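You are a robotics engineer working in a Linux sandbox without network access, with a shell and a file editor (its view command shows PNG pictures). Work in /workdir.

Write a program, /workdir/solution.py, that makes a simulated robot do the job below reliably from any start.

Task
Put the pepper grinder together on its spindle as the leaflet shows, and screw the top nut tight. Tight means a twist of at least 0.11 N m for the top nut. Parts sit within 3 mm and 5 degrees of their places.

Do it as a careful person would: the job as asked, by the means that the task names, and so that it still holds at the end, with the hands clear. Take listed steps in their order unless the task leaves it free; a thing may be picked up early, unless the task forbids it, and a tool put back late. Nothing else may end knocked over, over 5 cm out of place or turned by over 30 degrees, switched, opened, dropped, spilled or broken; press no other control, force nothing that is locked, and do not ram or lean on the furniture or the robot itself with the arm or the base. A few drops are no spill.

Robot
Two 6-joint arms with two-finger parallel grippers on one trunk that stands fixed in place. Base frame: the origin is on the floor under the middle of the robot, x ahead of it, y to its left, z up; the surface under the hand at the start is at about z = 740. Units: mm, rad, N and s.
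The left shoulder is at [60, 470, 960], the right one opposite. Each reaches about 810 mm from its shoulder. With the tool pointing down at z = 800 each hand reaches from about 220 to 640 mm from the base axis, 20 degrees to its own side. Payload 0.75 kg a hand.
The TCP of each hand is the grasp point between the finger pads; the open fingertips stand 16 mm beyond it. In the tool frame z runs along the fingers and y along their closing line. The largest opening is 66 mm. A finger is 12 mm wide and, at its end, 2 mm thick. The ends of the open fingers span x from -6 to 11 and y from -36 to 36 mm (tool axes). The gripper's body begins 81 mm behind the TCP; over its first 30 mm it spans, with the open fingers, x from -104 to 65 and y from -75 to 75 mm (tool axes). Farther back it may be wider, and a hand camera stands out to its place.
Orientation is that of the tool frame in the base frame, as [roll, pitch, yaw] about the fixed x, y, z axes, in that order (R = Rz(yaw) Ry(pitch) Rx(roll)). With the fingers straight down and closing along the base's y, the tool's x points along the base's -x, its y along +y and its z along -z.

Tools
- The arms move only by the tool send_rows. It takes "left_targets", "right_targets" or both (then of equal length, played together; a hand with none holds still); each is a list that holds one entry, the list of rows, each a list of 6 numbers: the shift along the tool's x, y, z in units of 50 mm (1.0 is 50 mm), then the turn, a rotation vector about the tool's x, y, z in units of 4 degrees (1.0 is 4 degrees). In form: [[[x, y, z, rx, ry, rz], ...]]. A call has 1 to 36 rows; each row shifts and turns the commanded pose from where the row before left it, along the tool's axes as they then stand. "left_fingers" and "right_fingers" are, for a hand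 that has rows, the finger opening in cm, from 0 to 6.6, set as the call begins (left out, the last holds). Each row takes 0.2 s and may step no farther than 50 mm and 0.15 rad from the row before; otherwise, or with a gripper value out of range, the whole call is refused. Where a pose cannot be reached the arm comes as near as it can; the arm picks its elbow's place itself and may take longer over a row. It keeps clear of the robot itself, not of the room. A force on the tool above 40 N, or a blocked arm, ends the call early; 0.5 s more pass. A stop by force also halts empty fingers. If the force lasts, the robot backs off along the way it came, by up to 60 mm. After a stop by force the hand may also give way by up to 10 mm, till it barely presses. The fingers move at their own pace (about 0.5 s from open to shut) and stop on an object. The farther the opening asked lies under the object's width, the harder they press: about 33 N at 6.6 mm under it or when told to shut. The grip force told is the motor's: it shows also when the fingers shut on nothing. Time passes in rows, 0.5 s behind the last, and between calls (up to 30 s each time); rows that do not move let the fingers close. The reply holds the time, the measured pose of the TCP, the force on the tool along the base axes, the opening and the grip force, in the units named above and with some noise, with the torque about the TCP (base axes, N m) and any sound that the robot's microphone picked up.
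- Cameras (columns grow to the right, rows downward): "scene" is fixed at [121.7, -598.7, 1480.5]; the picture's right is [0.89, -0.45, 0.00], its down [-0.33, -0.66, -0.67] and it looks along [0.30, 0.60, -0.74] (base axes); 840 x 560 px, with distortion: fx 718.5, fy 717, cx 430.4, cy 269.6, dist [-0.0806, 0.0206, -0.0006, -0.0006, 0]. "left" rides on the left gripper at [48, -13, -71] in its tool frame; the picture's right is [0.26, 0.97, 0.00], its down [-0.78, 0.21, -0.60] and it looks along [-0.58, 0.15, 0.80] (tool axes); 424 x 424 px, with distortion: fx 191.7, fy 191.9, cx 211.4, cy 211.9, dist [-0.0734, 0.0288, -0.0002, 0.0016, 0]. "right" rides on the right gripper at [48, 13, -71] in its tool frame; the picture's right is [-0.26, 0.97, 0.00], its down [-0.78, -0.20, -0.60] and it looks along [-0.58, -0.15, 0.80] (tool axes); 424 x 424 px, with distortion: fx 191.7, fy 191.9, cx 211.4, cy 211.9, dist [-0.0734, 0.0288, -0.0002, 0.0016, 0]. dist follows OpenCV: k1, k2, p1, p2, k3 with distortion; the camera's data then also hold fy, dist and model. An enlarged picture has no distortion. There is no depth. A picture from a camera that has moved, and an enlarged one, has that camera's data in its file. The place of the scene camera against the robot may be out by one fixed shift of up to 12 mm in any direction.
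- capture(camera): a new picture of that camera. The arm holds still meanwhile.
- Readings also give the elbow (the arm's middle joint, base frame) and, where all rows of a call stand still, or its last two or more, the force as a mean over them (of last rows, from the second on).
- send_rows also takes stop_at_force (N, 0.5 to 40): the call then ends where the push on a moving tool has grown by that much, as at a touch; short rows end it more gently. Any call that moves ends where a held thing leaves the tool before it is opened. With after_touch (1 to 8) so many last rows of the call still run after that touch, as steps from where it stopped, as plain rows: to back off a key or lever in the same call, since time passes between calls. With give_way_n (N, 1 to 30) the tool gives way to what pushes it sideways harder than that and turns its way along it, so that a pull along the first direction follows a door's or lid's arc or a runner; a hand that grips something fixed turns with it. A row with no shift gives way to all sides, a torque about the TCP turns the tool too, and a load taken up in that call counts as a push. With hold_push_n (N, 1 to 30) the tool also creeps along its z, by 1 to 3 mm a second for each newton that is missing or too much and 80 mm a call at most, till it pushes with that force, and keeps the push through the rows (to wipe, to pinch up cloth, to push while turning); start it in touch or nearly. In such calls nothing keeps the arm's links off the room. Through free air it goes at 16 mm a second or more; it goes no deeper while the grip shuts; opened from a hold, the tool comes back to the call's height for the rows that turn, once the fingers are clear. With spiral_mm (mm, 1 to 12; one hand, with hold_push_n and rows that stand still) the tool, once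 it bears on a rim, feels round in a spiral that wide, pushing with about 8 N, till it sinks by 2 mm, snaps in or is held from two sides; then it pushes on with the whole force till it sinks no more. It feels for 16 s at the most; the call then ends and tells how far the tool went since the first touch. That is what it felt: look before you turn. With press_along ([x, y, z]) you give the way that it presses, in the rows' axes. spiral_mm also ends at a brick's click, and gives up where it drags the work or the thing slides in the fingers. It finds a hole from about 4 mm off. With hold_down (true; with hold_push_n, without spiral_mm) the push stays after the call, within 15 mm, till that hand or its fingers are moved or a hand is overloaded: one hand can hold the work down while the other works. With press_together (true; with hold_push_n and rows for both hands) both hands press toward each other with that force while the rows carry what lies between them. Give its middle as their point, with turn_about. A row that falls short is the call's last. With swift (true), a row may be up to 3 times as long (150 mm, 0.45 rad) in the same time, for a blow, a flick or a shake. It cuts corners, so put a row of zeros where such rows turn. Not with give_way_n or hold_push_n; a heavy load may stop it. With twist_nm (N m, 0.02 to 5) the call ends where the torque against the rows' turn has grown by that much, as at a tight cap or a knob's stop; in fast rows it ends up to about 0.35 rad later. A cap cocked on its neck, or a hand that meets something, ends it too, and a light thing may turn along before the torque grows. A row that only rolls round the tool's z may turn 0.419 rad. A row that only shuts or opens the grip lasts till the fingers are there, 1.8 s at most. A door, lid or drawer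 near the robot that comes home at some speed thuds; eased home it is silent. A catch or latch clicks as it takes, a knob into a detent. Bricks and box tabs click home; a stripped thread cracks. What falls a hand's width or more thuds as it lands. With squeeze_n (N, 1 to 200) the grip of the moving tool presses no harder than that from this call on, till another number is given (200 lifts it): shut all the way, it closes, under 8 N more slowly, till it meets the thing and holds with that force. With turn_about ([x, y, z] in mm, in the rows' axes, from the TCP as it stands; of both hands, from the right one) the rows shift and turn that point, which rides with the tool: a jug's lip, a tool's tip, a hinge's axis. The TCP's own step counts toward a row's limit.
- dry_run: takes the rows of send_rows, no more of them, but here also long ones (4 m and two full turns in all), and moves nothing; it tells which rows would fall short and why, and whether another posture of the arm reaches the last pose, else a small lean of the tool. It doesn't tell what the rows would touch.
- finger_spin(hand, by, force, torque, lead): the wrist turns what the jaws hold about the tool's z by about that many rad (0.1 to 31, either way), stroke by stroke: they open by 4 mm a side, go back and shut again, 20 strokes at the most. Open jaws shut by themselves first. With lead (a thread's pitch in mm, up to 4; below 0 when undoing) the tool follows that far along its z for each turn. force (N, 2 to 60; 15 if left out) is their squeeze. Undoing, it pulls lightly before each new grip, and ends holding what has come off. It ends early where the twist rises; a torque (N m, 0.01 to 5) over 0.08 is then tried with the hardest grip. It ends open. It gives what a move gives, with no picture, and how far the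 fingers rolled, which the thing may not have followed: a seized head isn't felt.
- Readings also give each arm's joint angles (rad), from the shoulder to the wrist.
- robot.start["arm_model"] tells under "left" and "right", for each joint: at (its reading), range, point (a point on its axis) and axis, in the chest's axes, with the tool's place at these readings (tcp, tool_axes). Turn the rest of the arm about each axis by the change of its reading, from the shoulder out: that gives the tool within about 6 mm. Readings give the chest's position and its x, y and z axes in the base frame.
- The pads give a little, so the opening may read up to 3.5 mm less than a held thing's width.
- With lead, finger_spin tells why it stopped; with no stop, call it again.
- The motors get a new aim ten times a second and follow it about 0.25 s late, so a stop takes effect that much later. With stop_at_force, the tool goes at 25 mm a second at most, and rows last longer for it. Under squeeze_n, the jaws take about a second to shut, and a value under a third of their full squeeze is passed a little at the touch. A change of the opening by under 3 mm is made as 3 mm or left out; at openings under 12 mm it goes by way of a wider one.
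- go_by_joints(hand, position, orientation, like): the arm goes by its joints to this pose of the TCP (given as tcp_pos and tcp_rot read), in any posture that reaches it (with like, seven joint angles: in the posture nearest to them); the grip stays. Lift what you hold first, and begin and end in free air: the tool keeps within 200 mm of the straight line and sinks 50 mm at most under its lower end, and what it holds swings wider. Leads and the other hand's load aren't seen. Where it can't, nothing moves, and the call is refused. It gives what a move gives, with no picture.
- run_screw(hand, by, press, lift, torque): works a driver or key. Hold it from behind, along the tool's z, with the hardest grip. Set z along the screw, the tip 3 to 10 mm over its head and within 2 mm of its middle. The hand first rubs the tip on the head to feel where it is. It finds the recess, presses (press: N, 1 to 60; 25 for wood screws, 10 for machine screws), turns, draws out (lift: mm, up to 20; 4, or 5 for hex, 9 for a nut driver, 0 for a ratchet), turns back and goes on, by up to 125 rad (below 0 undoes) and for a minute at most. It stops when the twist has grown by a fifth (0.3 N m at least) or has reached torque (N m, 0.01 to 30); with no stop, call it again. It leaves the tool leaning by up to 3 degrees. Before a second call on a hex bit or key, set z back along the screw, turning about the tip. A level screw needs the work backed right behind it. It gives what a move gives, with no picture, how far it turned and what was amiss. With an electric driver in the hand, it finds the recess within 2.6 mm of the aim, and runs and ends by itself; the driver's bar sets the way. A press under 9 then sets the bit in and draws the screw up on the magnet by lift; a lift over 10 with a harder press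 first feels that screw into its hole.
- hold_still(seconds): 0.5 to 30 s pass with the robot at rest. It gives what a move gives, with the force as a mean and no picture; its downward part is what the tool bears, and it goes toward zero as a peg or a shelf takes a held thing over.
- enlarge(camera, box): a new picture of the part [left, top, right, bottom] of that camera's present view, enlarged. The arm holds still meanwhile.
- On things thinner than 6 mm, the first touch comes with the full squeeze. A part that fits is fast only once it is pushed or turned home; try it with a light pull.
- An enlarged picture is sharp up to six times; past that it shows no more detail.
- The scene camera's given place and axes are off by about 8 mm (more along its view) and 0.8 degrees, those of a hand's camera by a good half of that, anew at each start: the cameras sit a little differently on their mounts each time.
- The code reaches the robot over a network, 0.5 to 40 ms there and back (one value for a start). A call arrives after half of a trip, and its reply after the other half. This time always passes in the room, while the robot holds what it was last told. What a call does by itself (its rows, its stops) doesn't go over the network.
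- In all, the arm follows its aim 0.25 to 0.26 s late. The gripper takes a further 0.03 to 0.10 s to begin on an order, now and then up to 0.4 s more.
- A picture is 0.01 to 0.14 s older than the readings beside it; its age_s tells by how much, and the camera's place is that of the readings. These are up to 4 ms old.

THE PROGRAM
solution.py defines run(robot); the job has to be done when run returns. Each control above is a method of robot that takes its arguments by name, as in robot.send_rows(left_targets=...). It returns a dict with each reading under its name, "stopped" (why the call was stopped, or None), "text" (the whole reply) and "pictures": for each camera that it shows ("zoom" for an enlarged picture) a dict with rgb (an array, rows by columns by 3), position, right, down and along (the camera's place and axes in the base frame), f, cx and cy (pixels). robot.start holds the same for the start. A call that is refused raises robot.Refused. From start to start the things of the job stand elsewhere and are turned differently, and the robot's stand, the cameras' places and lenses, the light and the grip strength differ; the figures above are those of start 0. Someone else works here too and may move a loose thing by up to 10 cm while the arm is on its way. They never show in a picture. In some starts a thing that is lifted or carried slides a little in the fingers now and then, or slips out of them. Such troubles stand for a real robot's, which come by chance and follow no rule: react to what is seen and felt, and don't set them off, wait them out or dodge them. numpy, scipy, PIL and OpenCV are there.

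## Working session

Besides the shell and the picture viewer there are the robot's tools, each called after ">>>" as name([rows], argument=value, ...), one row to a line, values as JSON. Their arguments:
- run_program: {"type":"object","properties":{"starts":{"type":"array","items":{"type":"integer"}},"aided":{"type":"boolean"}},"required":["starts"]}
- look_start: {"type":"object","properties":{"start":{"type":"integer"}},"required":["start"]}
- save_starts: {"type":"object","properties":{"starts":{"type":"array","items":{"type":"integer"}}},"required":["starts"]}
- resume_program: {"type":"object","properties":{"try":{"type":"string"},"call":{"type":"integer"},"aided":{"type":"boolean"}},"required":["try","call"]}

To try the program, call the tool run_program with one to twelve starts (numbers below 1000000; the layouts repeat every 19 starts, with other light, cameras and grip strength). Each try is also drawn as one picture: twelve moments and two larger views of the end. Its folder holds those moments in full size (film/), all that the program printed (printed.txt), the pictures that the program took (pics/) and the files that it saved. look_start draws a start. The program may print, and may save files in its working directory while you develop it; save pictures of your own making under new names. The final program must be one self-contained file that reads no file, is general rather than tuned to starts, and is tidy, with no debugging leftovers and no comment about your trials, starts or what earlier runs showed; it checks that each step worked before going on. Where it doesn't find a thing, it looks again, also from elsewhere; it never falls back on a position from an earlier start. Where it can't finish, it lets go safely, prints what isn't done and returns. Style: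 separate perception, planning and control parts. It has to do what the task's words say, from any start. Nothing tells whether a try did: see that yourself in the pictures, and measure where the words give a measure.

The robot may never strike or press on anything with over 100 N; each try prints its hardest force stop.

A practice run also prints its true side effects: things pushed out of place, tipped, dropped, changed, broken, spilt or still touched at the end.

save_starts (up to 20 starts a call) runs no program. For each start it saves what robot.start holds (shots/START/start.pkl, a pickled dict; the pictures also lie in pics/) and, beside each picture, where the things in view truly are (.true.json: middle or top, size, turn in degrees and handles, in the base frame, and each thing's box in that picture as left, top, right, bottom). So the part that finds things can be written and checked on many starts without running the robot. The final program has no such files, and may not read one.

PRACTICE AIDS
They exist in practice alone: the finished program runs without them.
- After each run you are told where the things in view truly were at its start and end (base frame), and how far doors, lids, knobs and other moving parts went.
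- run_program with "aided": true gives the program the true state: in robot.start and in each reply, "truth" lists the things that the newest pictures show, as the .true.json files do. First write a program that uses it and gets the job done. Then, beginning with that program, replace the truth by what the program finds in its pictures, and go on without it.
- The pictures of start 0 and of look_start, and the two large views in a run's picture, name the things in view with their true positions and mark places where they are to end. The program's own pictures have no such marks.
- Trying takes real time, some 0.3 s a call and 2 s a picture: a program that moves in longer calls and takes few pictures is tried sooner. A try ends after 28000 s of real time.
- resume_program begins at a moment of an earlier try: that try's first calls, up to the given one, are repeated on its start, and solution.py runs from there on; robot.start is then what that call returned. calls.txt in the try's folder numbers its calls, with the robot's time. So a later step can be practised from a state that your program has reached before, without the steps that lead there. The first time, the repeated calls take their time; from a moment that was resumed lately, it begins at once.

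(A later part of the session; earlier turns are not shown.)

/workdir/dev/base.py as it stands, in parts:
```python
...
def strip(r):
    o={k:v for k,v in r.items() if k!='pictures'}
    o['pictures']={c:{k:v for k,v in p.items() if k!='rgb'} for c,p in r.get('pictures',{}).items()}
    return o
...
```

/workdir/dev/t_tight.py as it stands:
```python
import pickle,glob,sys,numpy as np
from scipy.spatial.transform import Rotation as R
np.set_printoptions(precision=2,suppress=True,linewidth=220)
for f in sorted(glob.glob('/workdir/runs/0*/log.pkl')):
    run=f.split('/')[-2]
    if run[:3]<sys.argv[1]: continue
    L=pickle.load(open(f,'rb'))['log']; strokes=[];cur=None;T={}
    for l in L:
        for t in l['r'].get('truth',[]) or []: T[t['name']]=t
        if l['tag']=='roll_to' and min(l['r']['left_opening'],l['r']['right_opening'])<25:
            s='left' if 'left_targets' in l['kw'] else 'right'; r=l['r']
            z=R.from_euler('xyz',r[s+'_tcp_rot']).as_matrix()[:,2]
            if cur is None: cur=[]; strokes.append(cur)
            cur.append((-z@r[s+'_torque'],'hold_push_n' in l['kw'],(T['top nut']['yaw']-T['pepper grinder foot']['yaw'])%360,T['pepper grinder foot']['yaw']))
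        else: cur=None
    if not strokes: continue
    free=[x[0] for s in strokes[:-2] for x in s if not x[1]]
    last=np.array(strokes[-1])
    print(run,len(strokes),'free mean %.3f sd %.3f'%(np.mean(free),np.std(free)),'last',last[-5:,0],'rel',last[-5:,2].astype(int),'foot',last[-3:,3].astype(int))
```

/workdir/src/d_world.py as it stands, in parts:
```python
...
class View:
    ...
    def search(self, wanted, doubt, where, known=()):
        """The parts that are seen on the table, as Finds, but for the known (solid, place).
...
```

>>> run_program(starts=[85,84,86,87,88,89,90,91], aided=true)

```text
start 85: the program ran to its end; ended at 815 s after 759 calls; force stops 0; side effects: none; picture: runs/049_start85/film.png
truly, at the start (base frame, mm): pepper grinder foot middle [511.0, -172.0, 823.0], turned -173.0 degrees; cone burr middle [530.0, -29.0, 749.0], turned 23.0 degrees; ring burr middle [405.0, 95.0, 748.0], turned 121.0 degrees; spindle bush middle [417.0, 28.0, 752.0], turned -90.0 degrees; pepper grinder barrel middle [490.0, 49.0, 787.0], turned -141.0 degrees; spindle guide middle [390.0, -242.0, 747.0], turned 31.0 degrees; pepper grinder head middle [549.0, 176.0, 756.0], turned -153.0 degrees; brass collar middle [490.0, -255.0, 744.0], turned -111.0 degrees; top nut middle [450.0, -75.0, 750.0], turned 41.0 degrees
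truly, at the end (base frame, mm): pepper grinder foot middle [387.0, -32.0, 823.0], turned -46.0 degrees; pepper grinder barrel middle [387.0, -31.0, 801.0], turned -138.0 degrees; spindle guide middle [387.0, -32.0, 849.0], turned 106.0 degrees; pepper grinder head middle [387.0, -32.0, 873.0], turned 157.0 degrees; brass collar middle [387.0, -32.0, 893.0], turned -24.0 degrees; top nut middle [387.0, -32.0, 907.0], turned -53.0 degrees
Setback: the fingers did not get hold of the brass collar
Setback: the brass collar is not where it was
The grinder is together and its top nut is tight.

start 84: the program ran to its end; ended at 793 s after 749 calls; force stops 0; side effects: none; picture: runs/049_start84/film.png
truly, at the start (base frame, mm): pepper grinder foot middle [479.0, -49.0, 823.0], turned -157.0 degrees; cone burr middle [585.0, 183.0, 749.0], turned -98.0 degrees; ring burr middle [395.0, -37.0, 748.0], turned -1.0 degrees; spindle bush middle [360.0, 210.0, 752.0], turned 137.0 degrees; pepper grinder barrel middle [490.0, 92.0, 787.0], turned -8.0 degrees; spindle guide middle [581.0, 29.0, 747.0], turned -109.0 degrees; pepper grinder head middle [489.0, 226.0, 756.0], turned 40.0 degrees; brass collar middle [486.0, -237.0, 744.0], turned 26.0 degrees; top nut middle [454.0, -125.0, 750.0], turned -88.0 degrees; leaflet middle [724.0, -65.0, 873.0], turned -90.0 degrees; leaflet middle [716.0, 360.0, 873.0], turned 90.0 degrees
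truly, at the end (base frame, mm): pepper grinder foot middle [409.0, 85.0, 823.0], turned 170.0 degrees; pepper grinder barrel middle [410.0, 84.0, 801.0], turned 54.0 degrees; spindle guide middle [409.0, 85.0, 849.0], turned -168.0 degrees; pepper grinder head middle [409.0, 85.0, 873.0], turned 69.0 degrees; brass collar middle [409.0, 85.0, 893.0], turned 79.0 degrees; top nut middle [409.0, 85.0, 907.0], turned -129.0 degrees
Setback: the right hand was stopped on its way
Setback: the brass collar slipped out of the fingers
The grinder is together and its top nut is tight.

start 86: the program ran to its end; ended at 704 s after 672 calls; force stops 0; side effects: none; picture: runs/049_start86/film.png
truly, at the start (base frame, mm): pepper grinder foot middle [380.0, 135.0, 823.0], turned 50.0 degrees; cone burr middle [409.0, 30.0, 749.0], turned -81.0 degrees; ring burr middle [331.0, -215.0, 748.0], turned 85.0 degrees; spindle bush middle [478.0, 43.0, 752.0], turned 119.0 degrees; pepper grinder barrel middle [449.0, 274.0, 787.0], turned 95.0 degrees; spindle guide middle [428.0, -217.0, 747.0], turned 142.0 degrees; pepper grinder head middle [476.0, -102.0, 756.0], turned -128.0 degrees; brass collar middle [394.0, -126.0, 744.0], turned -149.0 degrees; top nut middle [329.0, -76.0, 750.0], turned 103.0 degrees; leaflet middle [674.0, -115.0, 873.0], turned -90.0 degrees; leaflet middle [666.0, 310.0, 873.0], turned 90.0 degrees
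truly, at the end (base frame, mm): pepper grinder foot middle [407.0, -46.0, 823.0], turned 34.0 degrees; pepper grinder barrel middle [407.0, -46.0, 801.0], turned 108.0 degrees; spindle guide middle [407.0, -46.0, 849.0], turned -154.0 degrees; pepper grinder head middle [407.0, -47.0, 873.0], turned 178.0 degrees; brass collar middle [407.0, -47.0, 893.0], turned 158.0 degrees; top nut middle [407.0, -46.0, 907.0], turned -56.0 degrees
The grinder is together and its top nut is tight.

start 87: the program ran to its end; ended at 715 s after 692 calls; force stops 0; side effects: none; picture: runs/049_start87/film.png
truly, at the start (base frame, mm): pepper grinder foot middle [429.0, 18.0, 823.0], turned 94.0 degrees; cone burr middle [354.0, 116.0, 749.0], turned -3.0 degrees; ring burr middle [331.0, -205.0, 748.0], turned -64.0 degrees; spindle bush middle [438.0, 168.0, 752.0], turned 38.0 degrees; pepper grinder barrel middle [416.0, 239.0, 787.0], turned 176.0 degrees; spindle guide middle [453.0, -69.0, 747.0], turned -119.0 degrees; pepper grinder head middle [524.0, 306.0, 756.0], turned 79.0 degrees; brass collar middle [489.0, 154.0, 744.0], turned -25.0 degrees; top nut middle [461.0, 93.0, 750.0], turned -100.0 degrees; leaflet middle [674.0, -15.0, 873.0], turned -90.0 degrees; leaflet middle [666.0, 410.0, 873.0], turned 90.0 degrees
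truly, at the end (base frame, mm): pepper grinder foot middle [389.0, 45.0, 823.0], turned 22.0 degrees; pepper grinder barrel middle [389.0, 44.0, 801.0], turned -166.0 degrees; spindle guide middle [389.0, 45.0, 849.0], turned -140.0 degrees; pepper grinder head middle [389.0, 44.0, 873.0], turned -23.0 degrees; brass collar middle [389.0, 44.0, 893.0], turned -9.0 degrees; top nut middle [389.0, 45.0, 907.0], turned 49.0 degrees
The grinder is together and its top nut is tight.

start 88: the program ran to its end; ended at 680 s after 620 calls; force stops 0; side effects: none; picture: runs/049_start88/film.png
truly, at the start (base frame, mm): pepper grinder foot middle [310.0, 104.0, 823.0], turned 166.0 degrees; cone burr middle [264.0, -336.0, 749.0], turned 45.0 degrees; ring burr middle [306.0, 24.0, 748.0], turned -128.0 degrees; spindle bush middle [286.0, -44.0, 752.0], turned -12.0 degrees; pepper grinder barrel middle [292.0, 226.0, 787.0], turned -23.0 degrees; spindle guide middle [417.0, -290.0, 747.0], turned -62.0 degrees; pepper grinder head middle [403.0, -19.0, 756.0], turned -15.0 degrees; brass collar middle [384.0, -174.0, 744.0], turned -34.0 degrees; top nut middle [307.0, -163.0, 750.0], turned 102.0 degrees; leaflet middle [574.0, -165.0, 873.0], turned -90.0 degrees; leaflet middle [566.0, 260.0, 873.0], turned 90.0 degrees
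truly, at the end (base frame, mm): pepper grinder foot middle [342.0, -71.0, 823.0], turned 119.0 degrees; pepper grinder barrel middle [342.0, -71.0, 801.0], turned -109.0 degrees; spindle guide middle [343.0, -71.0, 849.0], turned 45.0 degrees; pepper grinder head middle [343.0, -71.0, 873.0], turned 17.0 degrees; brass collar middle [343.0, -71.0, 893.0], turned -87.0 degrees; top nut middle [342.0, -71.0, 907.0], turned -73.0 degrees; leaflet middle [566.0, 260.0, 873.0], turned 90.0 degrees
The grinder is together and its top nut is tight.

start 89: the program ran to its end; ended at 751 s after 739 calls; force stops 0; side effects: none; picture: runs/049_start89/film.png
truly, at the start (base frame, mm): pepper grinder foot middle [346.0, -307.0, 823.0], turned -32.0 degrees; cone burr middle [486.0, -128.0, 749.0], turned -48.0 degrees; ring burr middle [496.0, -284.0, 748.0], turned -79.0 degrees; spindle bush middle [364.0, 77.0, 752.0], turned 85.0 degrees; pepper grinder barrel middle [347.0, -139.0, 787.0], turned 155.0 degrees; spindle guide middle [504.0, -54.0, 747.0], turned 4.0 degrees; pepper grinder head middle [471.0, 124.0, 756.0], turned 179.0 degrees; brass collar middle [534.0, -229.0, 744.0], turned 173.0 degrees; top nut middle [469.0, -217.0, 750.0], turned -51.0 degrees; leaflet middle [674.0, -165.0, 873.0], turned -90.0 degrees; leaflet middle [666.0, 260.0, 873.0], turned 90.0 degrees
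truly, at the end (base frame, mm): pepper grinder foot middle [372.0, -43.0, 823.0], turned -79.0 degrees; pepper grinder barrel middle [372.0, -42.0, 801.0], turned 112.0 degrees; spindle guide middle [372.0, -43.0, 849.0], turned 16.0 degrees; pepper grinder head middle [372.0, -43.0, 873.0], turned -157.0 degrees; brass collar middle [372.0, -43.0, 893.0], turned -144.0 degrees; top nut middle [372.0, -43.0, 907.0], turned -108.0 degrees
Setback: the head is not where it was
The grinder is together and its top nut is tight.

start 90: the program ran to its end; ended at 758 s after 681 calls; force stops 0; side effects: none; picture: runs/049_start90/film.png
truly, at the start (base frame, mm): pepper grinder foot middle [463.0, 100.0, 823.0], turned 67.0 degrees; cone burr middle [470.0, 367.0, 749.0], turned 43.0 degrees; ring burr middle [290.0, -25.0, 748.0], turned -84.0 degrees; spindle bush middle [278.0, 182.0, 752.0], turned -63.0 degrees; pepper grinder barrel middle [429.0, 291.0, 787.0], turned 97.0 degrees; spindle guide middle [423.0, -53.0, 747.0], turned 159.0 degrees; pepper grinder head middle [337.0, 120.0, 756.0], turned -110.0 degrees; brass collar middle [321.0, -179.0, 744.0], turned -96.0 degrees; top nut middle [271.0, 80.0, 750.0], turned -159.0 degrees; leaflet middle [624.0, -15.0, 873.0], turned -90.0 degrees; leaflet middle [616.0, 410.0, 873.0], turned 90.0 degrees
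truly, at the end (base frame, mm): pepper grinder foot middle [364.0, 29.0, 823.0], turned -27.0 degrees; pepper grinder barrel middle [364.0, 29.0, 801.0], turned 106.0 degrees; spindle guide middle [364.0, 29.0, 849.0], turned 139.0 degrees; pepper grinder head middle [364.0, 29.0, 873.0], turned -62.0 degrees; brass collar middle [364.0, 29.0, 893.0], turned -7.0 degrees; top nut middle [364.0, 29.0, 907.0], turned -66.0 degrees; leaflet middle [616.0, 410.0, 873.0], turned 90.0 degrees
The grinder is together and its top nut is tight.

start 91: the program ran to its end; ended at 796 s after 738 calls; force stops 0; side effects: none; picture: runs/049_start91/film.png
truly, at the start (base frame, mm): pepper grinder foot middle [371.0, -146.0, 823.0], turned -6.0 degrees; cone burr middle [327.0, 167.0, 749.0], turned -135.0 degrees; ring burr middle [511.0, -186.0, 748.0], turned 136.0 degrees; spindle bush middle [457.0, 250.0, 752.0], turned -142.0 degrees; pepper grinder barrel middle [431.0, 33.0, 787.0], turned -170.0 degrees; spindle guide middle [360.0, -32.0, 747.0], turned 179.0 degrees; pepper grinder head middle [336.0, 46.0, 756.0], turned -54.0 degrees; brass collar middle [299.0, -32.0, 744.0], turned -138.0 degrees; top nut middle [506.0, 49.0, 750.0], turned -28.0 degrees; leaflet middle [674.0, -15.0, 873.0], turned -90.0 degrees
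truly, at the end (base frame, mm): pepper grinder foot middle [401.0, -112.0, 823.0], turned -20.0 degrees; pepper grinder barrel middle [401.0, -111.0, 801.0], turned 177.0 degrees; spindle guide middle [402.0, -112.0, 849.0], turned -103.0 degrees; pepper grinder head middle [402.0, -112.0, 873.0], turned -72.0 degrees; brass collar middle [402.0, -112.0, 893.0], turned -73.0 degrees; top nut middle [401.0, -112.0, 907.0], turned -49.0 degrees
The grinder is together and its top nut is tight.
```

```bash
cd /workdir && n=$(grep -n -m1 "did not get hold" runs/049_start85/out.txt | cut -d: -f1); sed -n "$((n-10)),$((n+22))p" runs/049_start85/out.txt | cut -c1-190; python3 dev/t_tight.py 048 2>&1 | tail -9 | cut -c1-200;  python3 dev/t_tight.py 049 2>&1 | tail -8 | cut -c1-200; rm -rf src_049; cp -r src src_049
```

```text
455     locate look_at collar 0.68 [ 493.69 -252.67  745.49] d [-1.64 -0.16  1.49] tilt 0.2
456       r take rows 3 [ 492.35 -250.49  772.  ] miss [1.91 0.96 1.77] [ 0.2  0.  -0.3] F [-2. -2.  4.] op 40.0
457       r settle rows 5 [ 492.92 -249.34  762.78] miss [2.48 2.12 0.54] [ 0.4 -0.6  0. ] F [1. 0. 5.] op 40.0
458       r settle rows 5 [ 488.96 -252.35  762.35] miss [-1.48 -0.89  0.12] [-0.4  0.3  0.2] F [-2. -1.  5.] op 40.0
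459       r settle rows 5 [ 488.96 -251.85  762.35] miss [-1.47 -0.39  0.12] [-0.3  0.2 -0. ] F [-3. -2.  5.] op 40.0
460       r settle rows 5 [ 489.8  -250.08  761.67] miss [-0.64  1.38 -0.56] [0.1 0.  0.2] F [-3. -1.  5.] op 40.0
461       r settle rows 5 [ 490.6  -250.39  763.08] miss [0.17 1.08 0.84] [ 0.1 -0.1  0.2] F [-1. -1.  4.] op 40.0
462       r take rows 2 [ 491.11 -248.21  765.08] miss [0.67 3.25 2.85] [ 0.2 -0.6  0.5] F [-4. -2.  7.] op 0.0
463       r take rows 2 [ 490.71 -249.8   762.78] miss [0.28 1.66 0.55] [ 0.3 -0.3  0. ] F [-3. -2.  4.] op 40.0
464       r take rows 3 [ 487.04 -253.71  788.25] miss [ -3.42  -2.3  -13.98] [-0.6  1.2  0.2] F [ 2.  0. -8.] op 40.0
464 PRINT Setback: the fingers did not get hold of the brass collar
464 SNAP collar
465       r find rows 10 [ 488.7  -249.92  950.12] miss [-1.76  1.49 -9.88] [-0.3  1.5  0.2] F [ 1.  2. -7.] op 40.0
466       r go rows 9 [ 438.1  -271.02  957.62] miss [ 0.79  2.18 -2.38] [-0.   0.7 -0.2] F [12.  7.  1.] op 66.1
468   CAND collar 0.79 [ 502. -252.  744.] lean 0 head 0; ([496.0, -254.0, 744.0], 0)
468 FOUND collar [   0.      0.      1.    501.54 -251.83  740.  ] ([496.0, -254.0, 744.0], 0)
469       r go rows 11 [ 498.78 -251.96  803.88] miss [-1.59  3.09  3.13] [0.5 0.4 0.1] F [-11.  -4.   3.] op 40.0
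471     locate look_at collar 0.02 [ 501.35 -259.05  744.04] d [-0.18 -7.22  0.04] tilt 0.0
471 PRINT Setback: the brass collar is not where it was
471 SNAP collar
472       r find rows 10 [ 497.12 -250.78  948.42] miss [ -1.66   1.18 -11.58] [-0.1  1.7  0.4] F [ 0.  1. -8.] op 40.0
473       r go rows 11 [ 448.07 -270.51  957.13] miss [ 2.91  1.85 -2.87] [ 0.3  0.6 -0. ] F [12.  6. -2.] op 66.1
475   CAND collar 0.82 [ 508. -311.  744.] lean 0 head 0; ([503.0, -313.0, 744.0], 0)
475 FOUND collar [   0.      0.      1.    508.41 -311.39  740.  ] ([503.0, -313.0, 744.0], 0)
476       r go rows 14 [ 504.13 -304.93  804.53] miss [-2.08  3.84  3.78] [0.8 0.2 0.3] F [-11.  -7.   3.] op 40.0
478     locate look_at collar 0.69 [ 506.89 -310.94  745.49] d [-1.52  0.46  1.49] tilt 0.1
479       r take rows 3 [ 505.19 -309.22  770.84] miss [ 0.52 -0.94  0.61] [-0.2  0.4 -0.3] F [-8. -5.  4.] op 40.0
480       r settle rows 5 [ 508.66 -307.48  765.05] miss [3.98 0.8  2.82] [ 0.3 -0.7 -0.1] F [2. 1. 4.] op 40.0
481       r settle rows 5 [ 504.13 -309.03  761.63] miss [-0.55 -0.74 -0.6 ] [-0.1  0.2  0. ] F [-1. -0.  5.] op 40.0
482       r take rows 2 [ 504.64 -308.85  761.13] miss [-0.04 -0.56 -1.1 ] [-0.1  0.   0.1] F [1. 1. 5.] op 17.7
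483       r pick rows 6 [ 500.66 -310.14  786.69] miss [ -4.02  -1.85 -15.55] [-0.5  1.   0.2] F [ 7.  4. -8.] op 17.7
485     locate measure_hold collar 0.80 [ 502.88 -312.59  770.87] d [ 0.55 -0.18 -0.37] tilt 0.1
485     hold [ 1.67  0.31 14.83] [-19.94   0.01]
048_start85 9 free mean 0.035 sd 0.020 last [0.06 0.08 0.18 0.22] rel [135 119 105  91] foot [-157 -157 -158]
049_start84 9 free mean 0.040 sd 0.024 last [0.19 0.28] rel [72 61] foot [171 170]
049_start85 9 free mean 0.034 sd 0.020 last [0.07 0.02 0.08 0.12 0.28] rel [ 56  39  23   8 353] foot [-46 -46 -46]
049_start86 8 free mean 0.033 sd 0.019 last [0.06 0.07 0.13 0.18 0.24] rel [331 314 297 284 270] foot [34 34 34]
049_start87 9 free mean 0.030 sd 0.020 last [0.21 0.31] rel [40 27] foot [22 22]
049_start88 8 free mean 0.034 sd 0.018 last [0.08 0.07 0.08 0.25 0.28] rel [225 208 197 183 168] foot [119 119 119]
049_start89 9 free mean 0.039 sd 0.015 last [0.15 0.27] rel [348 331] foot [-79 -79]
049_start90 8 free mean 0.028 sd 0.024 last [0.04 0.13 0.04 0.23 0.3 ] rel [ 12 355 348 336 321] foot [-27 -27 -27]
049_start91 8 free mean 0.026 sd 0.027 last [0.08 0.14 0.19 0.12 0.32] rel [ 25   8 351 339 331] foot [-12 -17 -20]
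049_start84 9 free mean 0.040 sd 0.024 last [0.19 0.28] rel [72 61] foot [171 170]
049_start85 9 free mean 0.034 sd 0.020 last [0.07 0.02 0.08 0.12 0.28] rel [ 56  39  23   8 353] foot [-46 -46 -46]
049_start86 8 free mean 0.033 sd 0.019 last [0.06 0.07 0.13 0.18 0.24] rel [331 314 297 284 270] foot [34 34 34]
049_start87 9 free mean 0.030 sd 0.020 last [0.21 0.31] rel [40 27] foot [22 22]
049_start88 8 free mean 0.034 sd 0.018 last [0.08 0.07 0.08 0.25 0.28] rel [225 208 197 183 168] foot [119 119 119]
049_start89 9 free mean 0.039 sd 0.015 last [0.15 0.27] rel [348 331] foot [-79 -79]
049_start90 8 free mean 0.028 sd 0.024 last [0.04 0.13 0.04 0.23 0.3 ] rel [ 12 355 348 336 321] foot [-27 -27 -27]
049_start91 8 free mean 0.026 sd 0.027 last [0.08 0.14 0.19 0.12 0.32] rel [ 25   8 351 339 331] foot [-12 -17 -20]
```

```bash
cd /workdir && cat > dev/t_pick.py <<'EOF'
import re,glob,sys,numpy as np
np.set_printoptions(precision=2,suppress=True,linewidth=200)
Z=dict(cone=749,ring=748,bush=752,guide=747.5,head=756,collar=744,nut=750,barrel=787.5)
rows={}
for f in sorted(glob.glob('/workdir/runs/04[2-9]*/out.txt')+glob.glob('/workdir/runs/05*/out.txt')):
    cur=None
    for l in open(f):
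        m=re.search(r'locate look_at (\w+) (\S+) \[(.*?)\]',l)
        if m and m[1] in Z and (cur is None or cur.get('ms') or True):
            if cur is None or 'dz' in cur and cur.get('done'): pass
            if cur is None or cur['n']<int(l.split()[0])-1: cur=dict(part=m[1],e=float(m[3].split()[2])-Z[m[1]],n=int(l.split()[0]))
        m=re.match(r'\d+ +[lr] settle rows \d+ \[(.*?)\] miss \[(.*?)\]',l)
        if m and cur: cur['ms']=float(m[2].split()[2]); cur['z']=float(m[1].split()[2])
        m=re.search(r'PICKED (\w+) \w+ tilt (\d+).*grip at \[(.*?)\] axis \[(.*?)\]',l)
        if m and cur and cur['part']==m[1] and 'ms' in cur:
            g=np.array(m[3].split(),float); ax=np.array(m[4].split(),float)
            if abs(ax[2])>.7: rows.setdefault(m[1],[]).append((cur['e'],cur['ms'],-(g-[2,0,0])@ax/abs(ax[2]),g[2],float(m[2])))
            cur=None
        if 'PRINT Setback' in l and cur and 'ms' in cur: print(f.split('/')[-2],cur,l.strip()[14:]); cur=None
        if 'SEAT' in l or 'SNAP' in l: cur=None
for n,r in rows.items():
    A=np.array(r); X=np.c_[A[:,:2],np.ones(len(A))]; w=np.ones(len(A))
    for _ in range(5):
        c=np.linalg.lstsq(X*w[:,None],A[:,2]*w,rcond=None)[0]; res=A[:,2]-X@c; w=1/np.sqrt(1+(res/.7)**2)
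    print(n,len(A),'e mean %.2f sd %.2f'%(A[:,0].mean(),A[:,0].std()),'miss %.2f sd %.2f'%(A[:,1].mean(),A[:,1].std()),'coef',c,'mad res %.2f'%np.median(abs(res)),'z pct',np.percentile(A[:,3],[0,10,50,90,100]))
EOF
python3 dev/t_pick.py
```

```text
042_start31 {'part': 'collar', 'e': -1.2100000000000364, 'n': 383, 'ms': -0.65, 'z': 758.92} ack: the fingers did not get hold of the brass collar
043_start40 {'part': 'nut', 'e': 0.7400000000000091, 'n': 513, 'ms': 0.22, 'z': 761.33} ack: the fingers did not get hold of the top nut
046_start65 {'part': 'nut', 'e': -1.32000000000005, 'n': 514, 'ms': 2.93, 'z': 762.61} ack: the fingers did not get hold of the top nut
047_start74 {'part': 'nut', 'e': 0.7100000000000364, 'n': 520, 'ms': 0.17, 'z': 761.88} ack: the top nut is not seen in the fingers
047_start78 {'part': 'collar', 'e': 0.9900000000000091, 'n': 521, 'ms': -0.66, 'z': 760.37} ack: the brass collar slipped out of the fingers
048_start83 {'part': 'ring', 'e': 0.19000000000005457, 'n': 212, 'ms': 0.39, 'z': 761.37} ack: the ring burr is not seen in the fingers
048_start85 {'part': 'ring', 'e': 0.5299999999999727, 'n': 214, 'ms': 20.21, 'z': 781.55} ack: the fingers did not get hold of the ring burr
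048_start85 {'part': 'collar', 'e': 0.3300000000000409, 'n': 479, 'ms': 0.96, 'z': 762.04} ack: the brass collar slipped out of the fingers
049_start85 {'part': 'collar', 'e': 1.490000000000009, 'n': 455, 'ms': 0.84, 'z': 763.08} ack: the fingers did not get hold of the brass collar
cone 62 e mean 0.26 sd 0.73 miss -0.21 sd 0.59 coef [ 0.06  1.1  14.52] mad res 0.25 z pct [13.19 13.61 14.39 15.29 16.54]
ring 65 e mean 0.31 sd 1.13 miss -0.15 sd 0.50 coef [-0.03  1.1  12.75] mad res 0.28 z pct [11.63 12.21 12.71 13.18 13.96]
bush 61 e mean 0.40 sd 0.72 miss -0.11 sd 0.55 coef [ 0.11  1.08 10.06] mad res 0.35 z pct [ 8.85  9.2  10.12 10.87 11.76]
barrel 65 e mean 0.29 sd 0.88 miss -0.20 sd 0.58 coef [0.04 0.95 2.86] mad res 0.32 z pct [1.22 1.77 2.72 3.39 4.19]
guide 65 e mean 6.91 sd 26.03 miss -0.05 sd 0.77 coef [-0.01  1.08 13.92] mad res 0.17 z pct [12.33 12.92 13.82 15.14 16.65]
head 65 e mean 0.94 sd 1.31 miss -0.21 sd 0.61 coef [-0.11  0.85 10.28] mad res 0.20 z pct [ 8.67  9.27 10.11 10.75 11.2 ]
collar 65 e mean 0.36 sd 0.92 miss -0.22 sd 0.63 coef [ 0.12  0.88 15.59] mad res 0.24 z pct [14.35 14.82 15.48 17.1  17.89]
nut 95 e mean 0.74 sd 0.87 miss -0.27 sd 0.68 coef [ 0.01  0.95 12.99] mad res 0.26 z pct [10.79 11.88 12.79 14.09 15.09]
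```

>>> run_program(starts=[92,93,94,95,96,97,98,99], aided=true)

```text
start 92: the program ran to its end; ended at 833 s after 778 calls; force stops 0; side effects: none; picture: runs/050_start92/film.png
truly, at the start (base frame, mm): pepper grinder foot middle [303.0, 270.0, 823.0], turned 146.0 degrees; cone burr middle [380.0, -63.0, 749.0], turned -6.0 degrees; ring burr middle [477.0, 55.0, 748.0], turned 173.0 degrees; spindle bush middle [409.0, 72.0, 752.0], turned 159.0 degrees; pepper grinder barrel middle [396.0, 181.0, 787.0], turned -135.0 degrees; spindle guide middle [359.0, -179.0, 747.0], turned -2.0 degrees; pepper grinder head middle [288.0, -16.0, 756.0], turned -135.0 degrees; brass collar middle [416.0, -105.0, 744.0], turned -147.0 degrees; top nut middle [287.0, -92.0, 750.0], turned -60.0 degrees; leaflet middle [624.0, -65.0, 873.0], turned -90.0 degrees; leaflet middle [616.0, 360.0, 873.0], turned 90.0 degrees
truly, at the end (base frame, mm): pepper grinder foot middle [347.0, 52.0, 823.0], turned 123.0 degrees; pepper grinder barrel middle [348.0, 52.0, 801.0], turned 166.0 degrees; spindle guide middle [348.0, 51.0, 849.0], turned -40.0 degrees; pepper grinder head middle [347.0, 51.0, 873.0], turned -144.0 degrees; brass collar middle [348.0, 51.0, 893.0], turned -139.0 degrees; top nut middle [347.0, 52.0, 907.0], turned -54.0 degrees; leaflet middle [616.0, 360.0, 873.0], turned 90.0 degrees
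Setback: the spindle guide hangs over its seat
Setback: the top nut sits askew in the fingers
The grinder is together and its top nut is tight.

start 93: the program ran to its end; ended at 906 s after 806 calls; force stops 0; side effects: none; picture: runs/050_start93/film.png
truly, at the start (base frame, mm): pepper grinder foot middle [290.0, 213.0, 823.0], turned 167.0 degrees; cone burr middle [304.0, 131.0, 749.0], turned -37.0 degrees; ring burr middle [398.0, -45.0, 748.0], turned -9.0 degrees; spindle bush middle [361.0, 338.0, 752.0], turned -144.0 degrees; pepper grinder barrel middle [416.0, 276.0, 787.0], turned 61.0 degrees; spindle guide middle [467.0, 50.0, 747.0], turned -142.0 degrees; pepper grinder head middle [281.0, 387.0, 756.0], turned -29.0 degrees; brass collar middle [409.0, 177.0, 744.0], turned -88.0 degrees; top nut middle [393.0, -147.0, 750.0], turned -167.0 degrees; leaflet middle [624.0, 35.0, 873.0], turned -90.0 degrees; leaflet middle [616.0, 460.0, 873.0], turned 90.0 degrees
truly, at the end (base frame, mm): pepper grinder foot middle [322.0, -7.0, 823.0], turned 118.0 degrees; pepper grinder barrel middle [323.0, -6.0, 801.0], turned -23.0 degrees; spindle guide middle [323.0, -7.0, 849.0], turned 149.0 degrees; pepper grinder head middle [323.0, -7.0, 873.0], turned 6.0 degrees; brass collar middle [323.0, -7.0, 893.0], turned 49.0 degrees; top nut middle [322.0, -7.0, 907.0], turned 144.0 degrees; leaflet middle [616.0, 460.0, 873.0], turned 90.0 degrees
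Setback: the spindle guide hangs over its seat
Setback: the left hand was stopped on its way
Setback: the brass collar slipped out of the fingers
Setback: the fingers did not get hold of the top nut
The grinder is together and its top nut is tight.

start 94: the program ran to its end; ended at 742 s after 711 calls; force stops 0; side effects: none; picture: runs/050_start94/film.png
truly, at the start (base frame, mm): pepper grinder foot middle [300.0, 92.0, 823.0], turned -21.0 degrees; cone burr middle [328.0, 310.0, 749.0], turned -52.0 degrees; ring burr middle [302.0, 12.0, 748.0], turned 130.0 degrees; spindle bush middle [431.0, -73.0, 752.0], turned 82.0 degrees; pepper grinder barrel middle [381.0, 111.0, 787.0], turned -89.0 degrees; spindle guide middle [445.0, -143.0, 747.0], turned 28.0 degrees; pepper grinder head middle [415.0, 33.0, 756.0], turned 21.0 degrees; brass collar middle [300.0, -153.0, 744.0], turned 48.0 degrees; top nut middle [269.0, -220.0, 750.0], turned -138.0 degrees; leaflet middle [624.0, -65.0, 873.0], turned -90.0 degrees
truly, at the end (base frame, mm): pepper grinder foot middle [364.0, -45.0, 823.0], turned -106.0 degrees; pepper grinder barrel middle [364.0, -45.0, 801.0], turned -70.0 degrees; spindle guide middle [363.0, -45.0, 849.0], turned -3.0 degrees; pepper grinder head middle [363.0, -45.0, 873.0], turned 13.0 degrees; brass collar middle [363.0, -45.0, 893.0], turned 154.0 degrees; top nut middle [364.0, -45.0, 907.0], turned 121.0 degrees; leaflet middle [616.0, 360.0, 873.0], turned 90.0 degrees
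Setback: the head is not seen in the fingers
Setback: the head slipped out of the fingers
The grinder is together and its top nut is tight.

start 95: the program ran to its end; ended at 787 s after 740 calls; force stops 0; side effects: none; picture: runs/050_start95/film.png
truly, at the start (base frame, mm): pepper grinder foot middle [365.0, -232.0, 823.0], turned 71.0 degrees; cone burr middle [375.0, 82.0, 749.0], turned -31.0 degrees; ring burr middle [383.0, 151.0, 748.0], turned 47.0 degrees; spindle bush middle [439.0, 180.0, 752.0], turned -103.0 degrees; pepper grinder barrel middle [354.0, -19.0, 787.0], turned 121.0 degrees; spindle guide middle [459.0, -281.0, 747.0], turned -118.0 degrees; pepper grinder head middle [455.0, -135.0, 756.0], turned -163.0 degrees; brass collar middle [534.0, 24.0, 744.0], turned -46.0 degrees; top nut middle [462.0, -17.0, 750.0], turned 127.0 degrees; leaflet middle [674.0, -165.0, 873.0], turned -90.0 degrees; leaflet middle [666.0, 260.0, 873.0], turned 90.0 degrees
truly, at the end (base frame, mm): pepper grinder foot middle [357.0, -118.0, 823.0], turned 75.0 degrees; pepper grinder barrel middle [356.0, -117.0, 801.0], turned -142.0 degrees; spindle guide middle [357.0, -118.0, 849.0], turned -146.0 degrees; pepper grinder head middle [357.0, -118.0, 873.0], turned 126.0 degrees; brass collar middle [357.0, -118.0, 893.0], turned -86.0 degrees; top nut middle [357.0, -118.0, 907.0], turned 33.0 degrees
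The grinder is together and its top nut is tight.

start 96: the program ran to its end; ended at 815 s after 743 calls; force stops 0; side effects: none; picture: runs/050_start96/film.png
truly, at the start (base frame, mm): pepper grinder foot middle [432.0, -123.0, 823.0], turned 78.0 degrees; cone burr middle [454.0, 38.0, 749.0], turned -13.0 degrees; ring burr middle [349.0, 104.0, 748.0], turned 73.0 degrees; spindle bush middle [338.0, 22.0, 752.0], turned 64.0 degrees; pepper grinder barrel middle [424.0, 141.0, 787.0], turned 17.0 degrees; spindle guide middle [276.0, -190.0, 747.0], turned -118.0 degrees; pepper grinder head middle [367.0, 280.0, 756.0], turned -107.0 degrees; brass collar middle [475.0, -243.0, 744.0], turned 159.0 degrees; top nut middle [382.0, -19.0, 750.0], turned 21.0 degrees; leaflet middle [616.0, 360.0, 873.0], turned 90.0 degrees; leaflet middle [624.0, -65.0, 873.0], turned -90.0 degrees
truly, at the end (base frame, mm): pepper grinder foot middle [352.0, -99.0, 823.0], turned 75.0 degrees; pepper grinder barrel middle [352.0, -98.0, 801.0], turned -46.0 degrees; spindle guide middle [352.0, -98.0, 849.0], turned 155.0 degrees; pepper grinder head middle [352.0, -98.0, 873.0], turned -69.0 degrees; brass collar middle [352.0, -98.0, 893.0], turned -160.0 degrees; top nut middle [352.0, -99.0, 907.0], turned 57.0 degrees; leaflet middle [616.0, 360.0, 873.0], turned 90.0 degrees
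Setback: the ring burr is not seen on the spindle
Setback: the barrel is not where it was
Setback: the right hand was stopped on its way
Setback: the top nut slipped out of the fingers
The grinder is together and its top nut is tight.

start 97: the program ran to its end; ended at 757 s after 728 calls; force stops 0; side effects: none; picture: runs/050_start97/film.png
truly, at the start (base frame, mm): pepper grinder foot middle [340.0, 161.0, 823.0], turned -146.0 degrees; cone burr middle [486.0, 37.0, 749.0], turned -58.0 degrees; ring burr middle [481.0, -183.0, 748.0], turned 147.0 degrees; spindle bush middle [462.0, 176.0, 752.0], turned -172.0 degrees; pepper grinder barrel middle [448.0, 417.0, 787.0], turned 173.0 degrees; spindle guide middle [392.0, -183.0, 747.0], turned -132.0 degrees; pepper grinder head middle [497.0, 320.0, 756.0], turned 5.0 degrees; brass collar middle [535.0, -28.0, 744.0], turned -61.0 degrees; top nut middle [532.0, 136.0, 750.0], turned 123.0 degrees; leaflet middle [674.0, -15.0, 873.0], turned -90.0 degrees; leaflet middle [666.0, 410.0, 873.0], turned 90.0 degrees
truly, at the end (base frame, mm): pepper grinder foot middle [374.0, 46.0, 823.0], turned 144.0 degrees; pepper grinder barrel middle [375.0, 45.0, 801.0], turned 162.0 degrees; spindle guide middle [374.0, 45.0, 849.0], turned -176.0 degrees; pepper grinder head middle [374.0, 45.0, 873.0], turned 12.0 degrees; brass collar middle [374.0, 45.0, 893.0], turned -34.0 degrees; top nut middle [374.0, 46.0, 907.0], turned -88.0 degrees
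Setback: the spindle bush is not where it was
The grinder is together and its top nut is tight.

start 98: the program ran to its end; ended at 714 s after 710 calls; force stops 0; side effects: none; picture: runs/050_start98/film.png
truly, at the start (base frame, mm): pepper grinder foot middle [451.0, -107.0, 823.0], turned 143.0 degrees; cone burr middle [337.0, -277.0, 749.0], turned -127.0 degrees; ring burr middle [452.0, 137.0, 748.0], turned -158.0 degrees; spindle bush middle [345.0, -21.0, 752.0], turned -116.0 degrees; pepper grinder barrel middle [332.0, 124.0, 787.0], turned -81.0 degrees; spindle guide middle [342.0, -117.0, 747.0], turned 50.0 degrees; pepper grinder head middle [408.0, 24.0, 756.0], turned 157.0 degrees; brass collar middle [479.0, -4.0, 744.0], turned 5.0 degrees; top nut middle [428.0, -315.0, 750.0], turned -94.0 degrees
truly, at the end (base frame, mm): pepper grinder foot middle [429.0, -74.0, 823.0], turned 121.0 degrees; pepper grinder barrel middle [429.0, -74.0, 801.0], turned -119.0 degrees; spindle guide middle [429.0, -74.0, 849.0], turned 96.0 degrees; pepper grinder head middle [429.0, -74.0, 873.0], turned 104.0 degrees; brass collar middle [429.0, -74.0, 893.0], turned 14.0 degrees; top nut middle [429.0, -74.0, 907.0], turned -114.0 degrees
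The grinder is together and its top nut is tight.

start 99: the program ran to its end; ended at 1144 s after 979 calls; force stops 0; side effects: none; picture: runs/050_start99/film.png
truly, at the start (base frame, mm): pepper grinder foot middle [413.0, -79.0, 823.0], turned -168.0 degrees; cone burr middle [349.0, 215.0, 749.0], turned -23.0 degrees; ring burr middle [523.0, 2.0, 748.0], turned 78.0 degrees; spindle bush middle [309.0, -21.0, 752.0], turned 127.0 degrees; pepper grinder barrel middle [373.0, 120.0, 787.0], turned 156.0 degrees; spindle guide middle [421.0, -225.0, 747.0], turned 1.0 degrees; pepper grinder head middle [484.0, 193.0, 756.0], turned 66.0 degrees; brass collar middle [388.0, -3.0, 744.0], turned 85.0 degrees; top nut middle [423.0, 41.0, 750.0], turned -64.0 degrees; leaflet middle [666.0, 310.0, 873.0], turned 90.0 degrees
truly, at the end (base frame, mm): pepper grinder foot middle [411.0, -79.0, 823.0], turned 180.0 degrees; pepper grinder barrel middle [411.0, -78.0, 801.0], turned 109.0 degrees; spindle guide middle [411.0, -79.0, 849.0], turned 78.0 degrees; pepper grinder head middle [411.0, -80.0, 873.0], turned 83.0 degrees; brass collar middle [411.0, -80.0, 893.0], turned 48.0 degrees; top nut middle [411.0, -79.0, 907.0], turned 17.0 degrees
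Setback: the left hand was stopped on its way
Setback: the top nut slipped out of the fingers
Setback: the top nut is not where it was
Setback: the top nut slipped out of the fingers
Setback: the fingers did not get hold of the top nut
Setback: the fingers did not get hold of the top nut
Setback: the fingers did not get hold of the top nut
Setback: the fingers did not get hold of the top nut
Setback: the fingers did not get hold of the top nut
Setback: the fingers did not get hold of the top nut
Setback: the top nut is not seen on the spindle
The grinder is together and its top nut is tight.
```

```bash
cd /workdir && awk '/nut slipped/{c++} c>=1' runs/050_start99/out.txt | grep -E "PRINT|STOPPED|SHORT|FOUND|RIGHTING|MAKEROOM|SETDOWN|PICKED|heard| take rows 2 .*op (0|1|2)|look_at nut|SEAT|ENTER|GAP|STROKE" | cut -c1-175 | head -80
```

```text
469 PRINT Setback: the top nut slipped out of the fingers
476 SEAT nut 0.31 [ 2.29 -2.8   0.4 ] ([302.0, -12.0, 750.0], 180) ([412.0, -75.0, 823.0], 0)
482 FOUND nut [ -0.    -0.    -1.   299.76  -8.8  760.  ] ([302.0, -12.0, 750.0], 180)
482 RIGHTING nut left tilt 48 yaw -130 bank 0 at [306.  -1. 761.] 17.9
485     locate look_at nut 0.53 [299.88  -6.28 751.35] d [0.12 2.51 1.35] tilt 0.1
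491       l take rows 2 [306.55   0.56 761.69] miss [ 0.46 -0.57 -0.35] [-0.2 -0.1  0.1] F [-2.  2.  3.] op 19.0
494 PICKED nut left tilt 48 yaw -130 grip at [-0.28 -0.29 12.6 ] axis [0.74 0.01 0.68] ([303.0, -12.0, 777.0], 180)
494 SETDOWN nut left tilt -47 yaw 30 bank 0 at [328.  16. 760.] lean 85
510 SEAT nut 0.30 [-1.26  0.73  2.59] ([320.0, 5.0, 750.0], 90) ([412.0, -75.0, 823.0], 0)
511 SEAT nut 0.30 [-1.16  1.03  0.09] ([320.0, 5.0, 750.0], 90) ([412.0, -75.0, 823.0], 0)
518 FOUND nut [ -0.95  -0.32   0.   326.31  11.46 750.4 ] ([320.0, 5.0, 750.0], 90)
518 RIGHTING nut left tilt 48 yaw 19 bank 0 at [310.   6. 759.] 2.3
521     locate look_at nut 0.22 [310.35   7.   753.64] d [-6.51 -1.21  3.24] tilt 1.6
521 PRINT Setback: the top nut is not where it was
529 SEAT nut 0.26 [ 0.59 -1.22 -2.04] ([320.0, 5.0, 750.0], 90) ([412.0, -75.0, 823.0], 0)
530 SEAT nut 0.24 [ 1.1  -1.43 -2.09] ([320.0, 5.0, 750.0], 90) ([412.0, -75.0, 823.0], 0)
535 SEAT nut 0.00 [0. 0. 0.] ([320.0, 5.0, 750.0], 90) ([412.0, -75.0, 823.0], 0)
544 SEAT nut 0.00 [-7.58 -3.37  0.  ] ([320.0, 5.0, 750.0], 90) ([412.0, -75.0, 823.0], 0)
545 SEAT nut 0.00 [-2.89 -4.09  0.  ] ([320.0, 5.0, 750.0], 90) ([412.0, -75.0, 823.0], 0)
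551 FOUND nut [ -0.86  -0.51   0.   326.2   11.48 750.4 ] ([320.0, 5.0, 750.0], 90)
551 RIGHTING nut left tilt 20 yaw 31 bank 0 at [315.   5. 763.] 2.6
555     locate look_at nut 0.69 [316.02   8.86 751.3 ] d [-1.58  2.48  0.9 ] tilt 1.0
565       l take rows 2 [313.8    6.99 763.2 ] miss [0.3  0.03 0.22] [ 0.  -0.3  0.2] F [-2.  5.  2.] op 19.3
568 PICKED nut left tilt 20 yaw 31 grip at [-1.45 -0.22 12.86] axis [ 0.94 -0.   -0.35] ([319.0, 9.0, 776.0], 90)
568 SETDOWN nut left tilt -44 yaw 50 bank -0 at [330.  21. 761.] lean 26
585 FOUND nut [  0.     0.     1.   330.6   11.46 740.  ] ([332.0, 9.0, 750.0], 0)
589     locate look_at nut 0.61 [329.44   9.65 750.44] d [-1.16 -1.81  0.44] tilt 0.1
598       r take rows 2 [329.5   10.17 761.87] miss [0.06 0.52 0.42] [ 0.2 -0.2 -0.2] F [4. 7. 2.] op 19.7
599    STOPPED send_rows stopped in row 6 (right hand): the held thing left the tool; the commanded pose is now the measured one
600 PRINT Setback: the top nut slipped out of the fingers
607 SEAT nut 0.39 [-4.71 -2.83  2.02] ([330.0, 5.0, 750.0], 0) ([412.0, -75.0, 823.0], 0)
608 SEAT nut 0.50 [-3.06  0.31  1.11] ([330.0, 5.0, 750.0], 0) ([412.0, -75.0, 823.0], 0)
608 FOUND nut [0. 0. 1. 0. 0. 0.] ([330.0, 5.0, 750.0], 0)
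611   GAP 2.5 rel 301.0
621   GAP 2.6 rel 301.0
631 PRINT Setback: the fingers did not get hold of the top nut
634   GAP -3.1 rel 301.0
647   GAP -4.2 rel 302.0
655 PRINT Setback: the fingers did not get hold of the top nut
658   GAP -0.0 rel 302.0
667   GAP -1.1 rel 302.0
676 PRINT Setback: the fingers did not get hold of the top nut
679   GAP -2.1 rel 302.0
690   GAP -5.0 rel 302.0
700 PRINT Setback: the fingers did not get hold of the top nut
703   GAP 2.9 rel 302.0
715   GAP 1.6 rel 302.0
727 PRINT Setback: the fingers did not get hold of the top nut
730   GAP 2.2 rel 302.0
746   GAP -1.6 rel 302.0
757 PRINT Setback: the fingers did not get hold of the top nut
760 PRINT Setback: the top nut is not seen on the spindle
768 SEAT nut 0.52 [-0.46  1.84 -1.71] ([330.0, 5.0, 750.0], 0) ([412.0, -77.0, 823.0], 0)
769 SEAT nut 0.38 [-3.94  1.08  1.69] ([330.0, 5.0, 750.0], 0) ([412.0, -77.0, 823.0], 0)
776 FOUND nut [  0.     0.     1.   327.32   5.76 740.  ] ([330.0, 5.0, 750.0], 0)
779     locate look_at nut 0.64 [327.09   5.15 750.55] d [-0.23 -0.61  0.55] tilt 0.1
788       r take rows 2 [326.85   5.54 760.97] miss [-0.23  0.4  -0.59] [ 0.1 -0.1  0.1] F [2. 3. 2.] op 19.3
791 PICKED nut right tilt 0 yaw 120 grip at [ 0.44  0.55 12.51] axis [-0.  0. -1.] ([327.0, 0.0, 774.0], 1)
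816   ENTER nut True
819   STROKE (6.0, True) False
823 SEAT nut 0.73 [ 0.59 -1.06  7.26] ([412.0, -77.0, 912.0], 0) ([412.0, -77.0, 823.0], 0)
828   GAP 6.0 rel 80.0
842   GAP 5.9 rel 80.0
848       r take rows 2 [408.33 -76.76 922.98] miss [-1.41 -0.19 -2.19] [0.  0.3 0. ] F [ 7.  8. -0.] op 19.4
851   STROKE (np.float64(5.948248307890594), np.True_) False
857   GAP 4.2 rel 131.0
866       r take rows 2 [409.62 -76.46 922.48] miss [ 0.01  0.12 -1.37] [-0.1  0.2  0.1] F [9. 9. 2.] op 19.9
869   STROKE (np.float64(4.216856675142822), False) False
875   GAP 3.1 rel 203.0
883       r take rows 2 [408.26 -78.53 924.37] miss [-0.27  0.21  1.  ] [ 0.3 -0.1  0.1] F [7. 8. 6.] op 19.3
886   STROKE (np.float64(3.1218533628795058), np.False_) False
892   GAP 3.3 rel 272.0
897       r take rows 2 [408.47 -78.52 922.78] miss [-0.17  0.45  0.65] [ 0.1 -0.1  0. ] F [2. 2. 7.] op 19.7
900   STROKE (np.float64(3.2727602757626073), np.False_) False
906   GAP 2.2 rel 335.0
911       r take rows 2 [408.57 -78.41 921.07] miss [0.19 0.86 0.09] [ 0.2 -0.1 -0.2] F [ 9. 11.  9.] op 19.7
914   STROKE (np.float64(2.217102623497567), np.False_) False
920   GAP 1.2 rel 40.0
924       r take rows 2 [408.27 -79.11 921.38] miss [-0.44  0.06  0.39] [ 0.1  0.  -0.2] F [-4. -3.  2.] op 19.4
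942   STROKE (np.float64(1.1956730824949773), np.False_) False
```

```bash
cd /workdir && for x in "92 hangs" "93 hangs" "96 not.seen.on"; do set -- $x; n=$(grep -n -m1 "$2" runs/050_start$1/out.txt | cut -d: -f1); echo "== $1"; sed -n "$((n-16)),$((n+1))p" runs/050_start$1/out.txt | cut -c1-165; done
```

```text
== 92
362       r enter rows 1 [345.29  41.52 927.28] miss [0.63 0.05 5.17] [ 0.2 -0.1 -0.1] F [ 5. 11.  3.] op 46.4
363       r enter rows 1 [345.39  41.72 925.99] miss [0.74 0.25 5.88] [ 0.3 -0.1 -0.1] F [ 4. 10.  3.] op 46.4
364       r enter rows 1 [345.58  42.12 926.  ] miss [0.93 0.65 7.89] [ 0.3 -0.2 -0.1] F [2. 4. 3.] op 46.4
365       r enter rows 1 [346.08  42.91 926.43] miss [ 1.42  1.45 10.32] [ 0.7 -0.4 -0.1] F [3. 3. 3.] op 46.4
366       r enter rows 1 [345.6   41.83 922.71] miss [0.94 0.36 8.6 ] [ 0.5 -0.3 -0.1] F [3. 6. 3.] op 46.4
366   ENTER guide True
367       r lower rows 3 [347.29  44.51 918.63] miss [ 2.64  3.04 14.33] [ 1.8 -1.  -0.1] F [ 5.  8. 13.] op 46.4
367   LOWER guide False 51.0
368       r let_go rows 2 [347.29  44.51 918.64] miss [ 2.63  3.04 14.34] [ 1.8 -1.1  0. ] F [2. 4. 1.] op 66.0
369       r let_go rows 4 [344.35  39.41 942.46] miss [ -0.3   -2.06 -14.54] [-1.2  0.5 -0. ] F [ 0.  1. -6.] op 66.0
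371     locate locate_threaded guide 0.34 [347.9   46.57 853.  ] d [1.89 1.66 3.5 ] tilt 0.0
371     locate locate_threaded guide 0.36 [347.78  46.23 853.52] d [-0.12 -0.35  0.53] tilt 1.3
371     locate locate_threaded guide 0.81 [346.17  44.45 855.65] d [-0.18  0.09  0.64] tilt 0.4
371     locate locate_threaded guide 0.81 [346.17  44.45 855.65] d [-0.36 -0.07  1.06] tilt 0.4
371     locate locate_threaded guide 0.81 [346.17  44.44 855.65] d [-0.02  0.23  0.26] tilt 0.8
371 SEAT guide 0.81 [0.46 0.07 6.17] ([347.0, 41.0, 855.0], 5) ([347.0, 41.0, 823.0], 0)
371 PRINT Setback: the spindle guide hangs over its seat
371 SNAP guide
== 93
371       l enter rows 1 [322.98   3.27 931.95] miss [ 0.27 -1.22  5.45] [-0.4 -0.4  0.2] F [ 2. -3.  5.] op 47.4
372       l enter rows 1 [322.56   3.65 930.65] miss [-0.15 -0.84  6.15] [-0.5 -0.5  0.1] F [ 2. -3.  5.] op 47.4
373       l enter rows 1 [322.64   3.55 928.85] miss [-0.07 -0.94  6.35] [-0.5 -0.5  0.1] F [ 1. -2.  4.] op 47.4
374       l enter rows 1 [323.01   3.34 926.44] miss [ 0.3  -1.15  5.94] [-0.5 -0.5  0.1] F [ 1. -2.  4.] op 47.4
375       l enter rows 1 [322.99   3.03 924.13] miss [ 0.28 -1.45  5.64] [-0.5 -0.5 -0. ] F [ 1. -2.  5.] op 47.4
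375   ENTER guide True
376       l lower rows 4 [324.41   1.16 918.44] miss [ 1.7  -3.32 11.55] [-1.6 -0.7  0. ] F [ 3. -7. 14.] op 47.4
376   LOWER guide False 50.1
377       l let_go rows 2 [324.51   0.96 918.64] miss [ 1.79 -3.53 11.74] [-1.7 -0.8  0. ] F [ 2. -5.  1.] op 65.5
378       l let_go rows 4 [321.39   7.46 939.01] miss [ -1.32   2.97 -17.99] [1.6 1.2 0.3] F [-0.  0. -7.] op 65.5
380     locate locate_threaded guide 0.37 [325.88   0.07 852.66] d [ 2.09 -2.08  3.16] tilt 0.1
380     locate locate_threaded guide 0.39 [325.79   0.26 852.97] d [-0.08  0.19  0.31] tilt 0.8
380     locate locate_threaded guide 0.81 [324.13   2.01 855.02] d [0.13 0.2  0.91] tilt 0.5
380     locate locate_threaded guide 0.81 [324.15   2.   854.99] d [ 0.36 -0.03  0.35] tilt 1.0
380     locate locate_threaded guide 0.80 [324.13   2.01 855.02] d [ 0.54 -0.22 -0.1 ] tilt 1.5
380 SEAT guide 0.81 [ 0.74 -0.66  5.52] ([322.0, -2.0, 855.0], 5) ([322.0, -2.0, 823.0], 0)
380 PRINT Setback: the spindle guide hangs over its seat
380 SNAP guide
== 96
240       l lower rows 4 [358.51 -88.71 848.58] miss [1.07 0.98 0.6 ] [-0.1 -0.1  0.1] F [-1.  1.  3.] op 34.2
241       l lower rows 4 [358.5  -88.77 832.  ] miss [ 1.05  0.92 -1.35] [ 0.1 -0.   0.1] F [-4.  5.  2.] op 34.2
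242       l lower rows 4 [357.11 -88.6  816.59] miss [-0.33  1.09 -0.93] [0.4 0.2 0.1] F [-3.  5.  4.] op 34.2
243       l lower rows 4 [357.23 -89.77 803.01] miss [-0.21 -0.08  1.07] [-0.1 -0.2  0.2] F [-1. -0.  3.] op 34.2
244       l lower rows 3 [356.16 -88.35 785.68] miss [-1.29  1.33 -1.91] [0.3 0.1 0.1] F [-5.  8.  5.] op 34.2
244   LOWER ring True 0.3
245       l let_go rows 2 [356.11 -89.15 785.47] miss [-1.33  0.53 -2.12] [ 0.1 -0.1 -0.1] F [-5.  7.  5.] op 56.2
246       l let_go rows 12 [353.07 -90.83 934.09] miss [ -4.38  -1.14 -22.91] [ 1.4  1.2 -0.6] F [ 2. -4. -8.] op 56.2
248     locate locate_threaded ring 0.50 [355.37 -97.55 766.7 ] d [-1.79  0.27 -0.3 ] tilt 0.0
248     locate locate_threaded ring 0.49 [355.35 -97.46 766.86] d [-0.02  0.09  0.16] tilt 0.2
248     locate locate_threaded ring 0.50 [355.39 -97.62 766.58] d [ 0.38 -0.19  0.22] tilt 0.1
248     locate locate_threaded ring 0.49 [355.3  -97.19 767.33] d [ 0.58 -1.49 -2.13] tilt 0.5
248     locate locate_threaded ring 0.13 [358.68 -96.09 774.45] d [-0.78 -0.51  0.36] tilt 0.9
248 SEAT ring 0.49 [-1.78  0.34 -0.14] ([349.0, -98.0, 767.0], 0) ([352.0, -98.0, 823.0], 0)
248     locate  base 0.14 [357.12 -97.1  750.77] d [-0.04  0.72  1.27] tilt 0.0
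248       true ('foot', 352, -98, 823, 77, 0) ('nut', 382, -19, 750, 21, 0)
248 PRINT Setback: the ring burr is not seen on the spindle
248 SNAP ring
```

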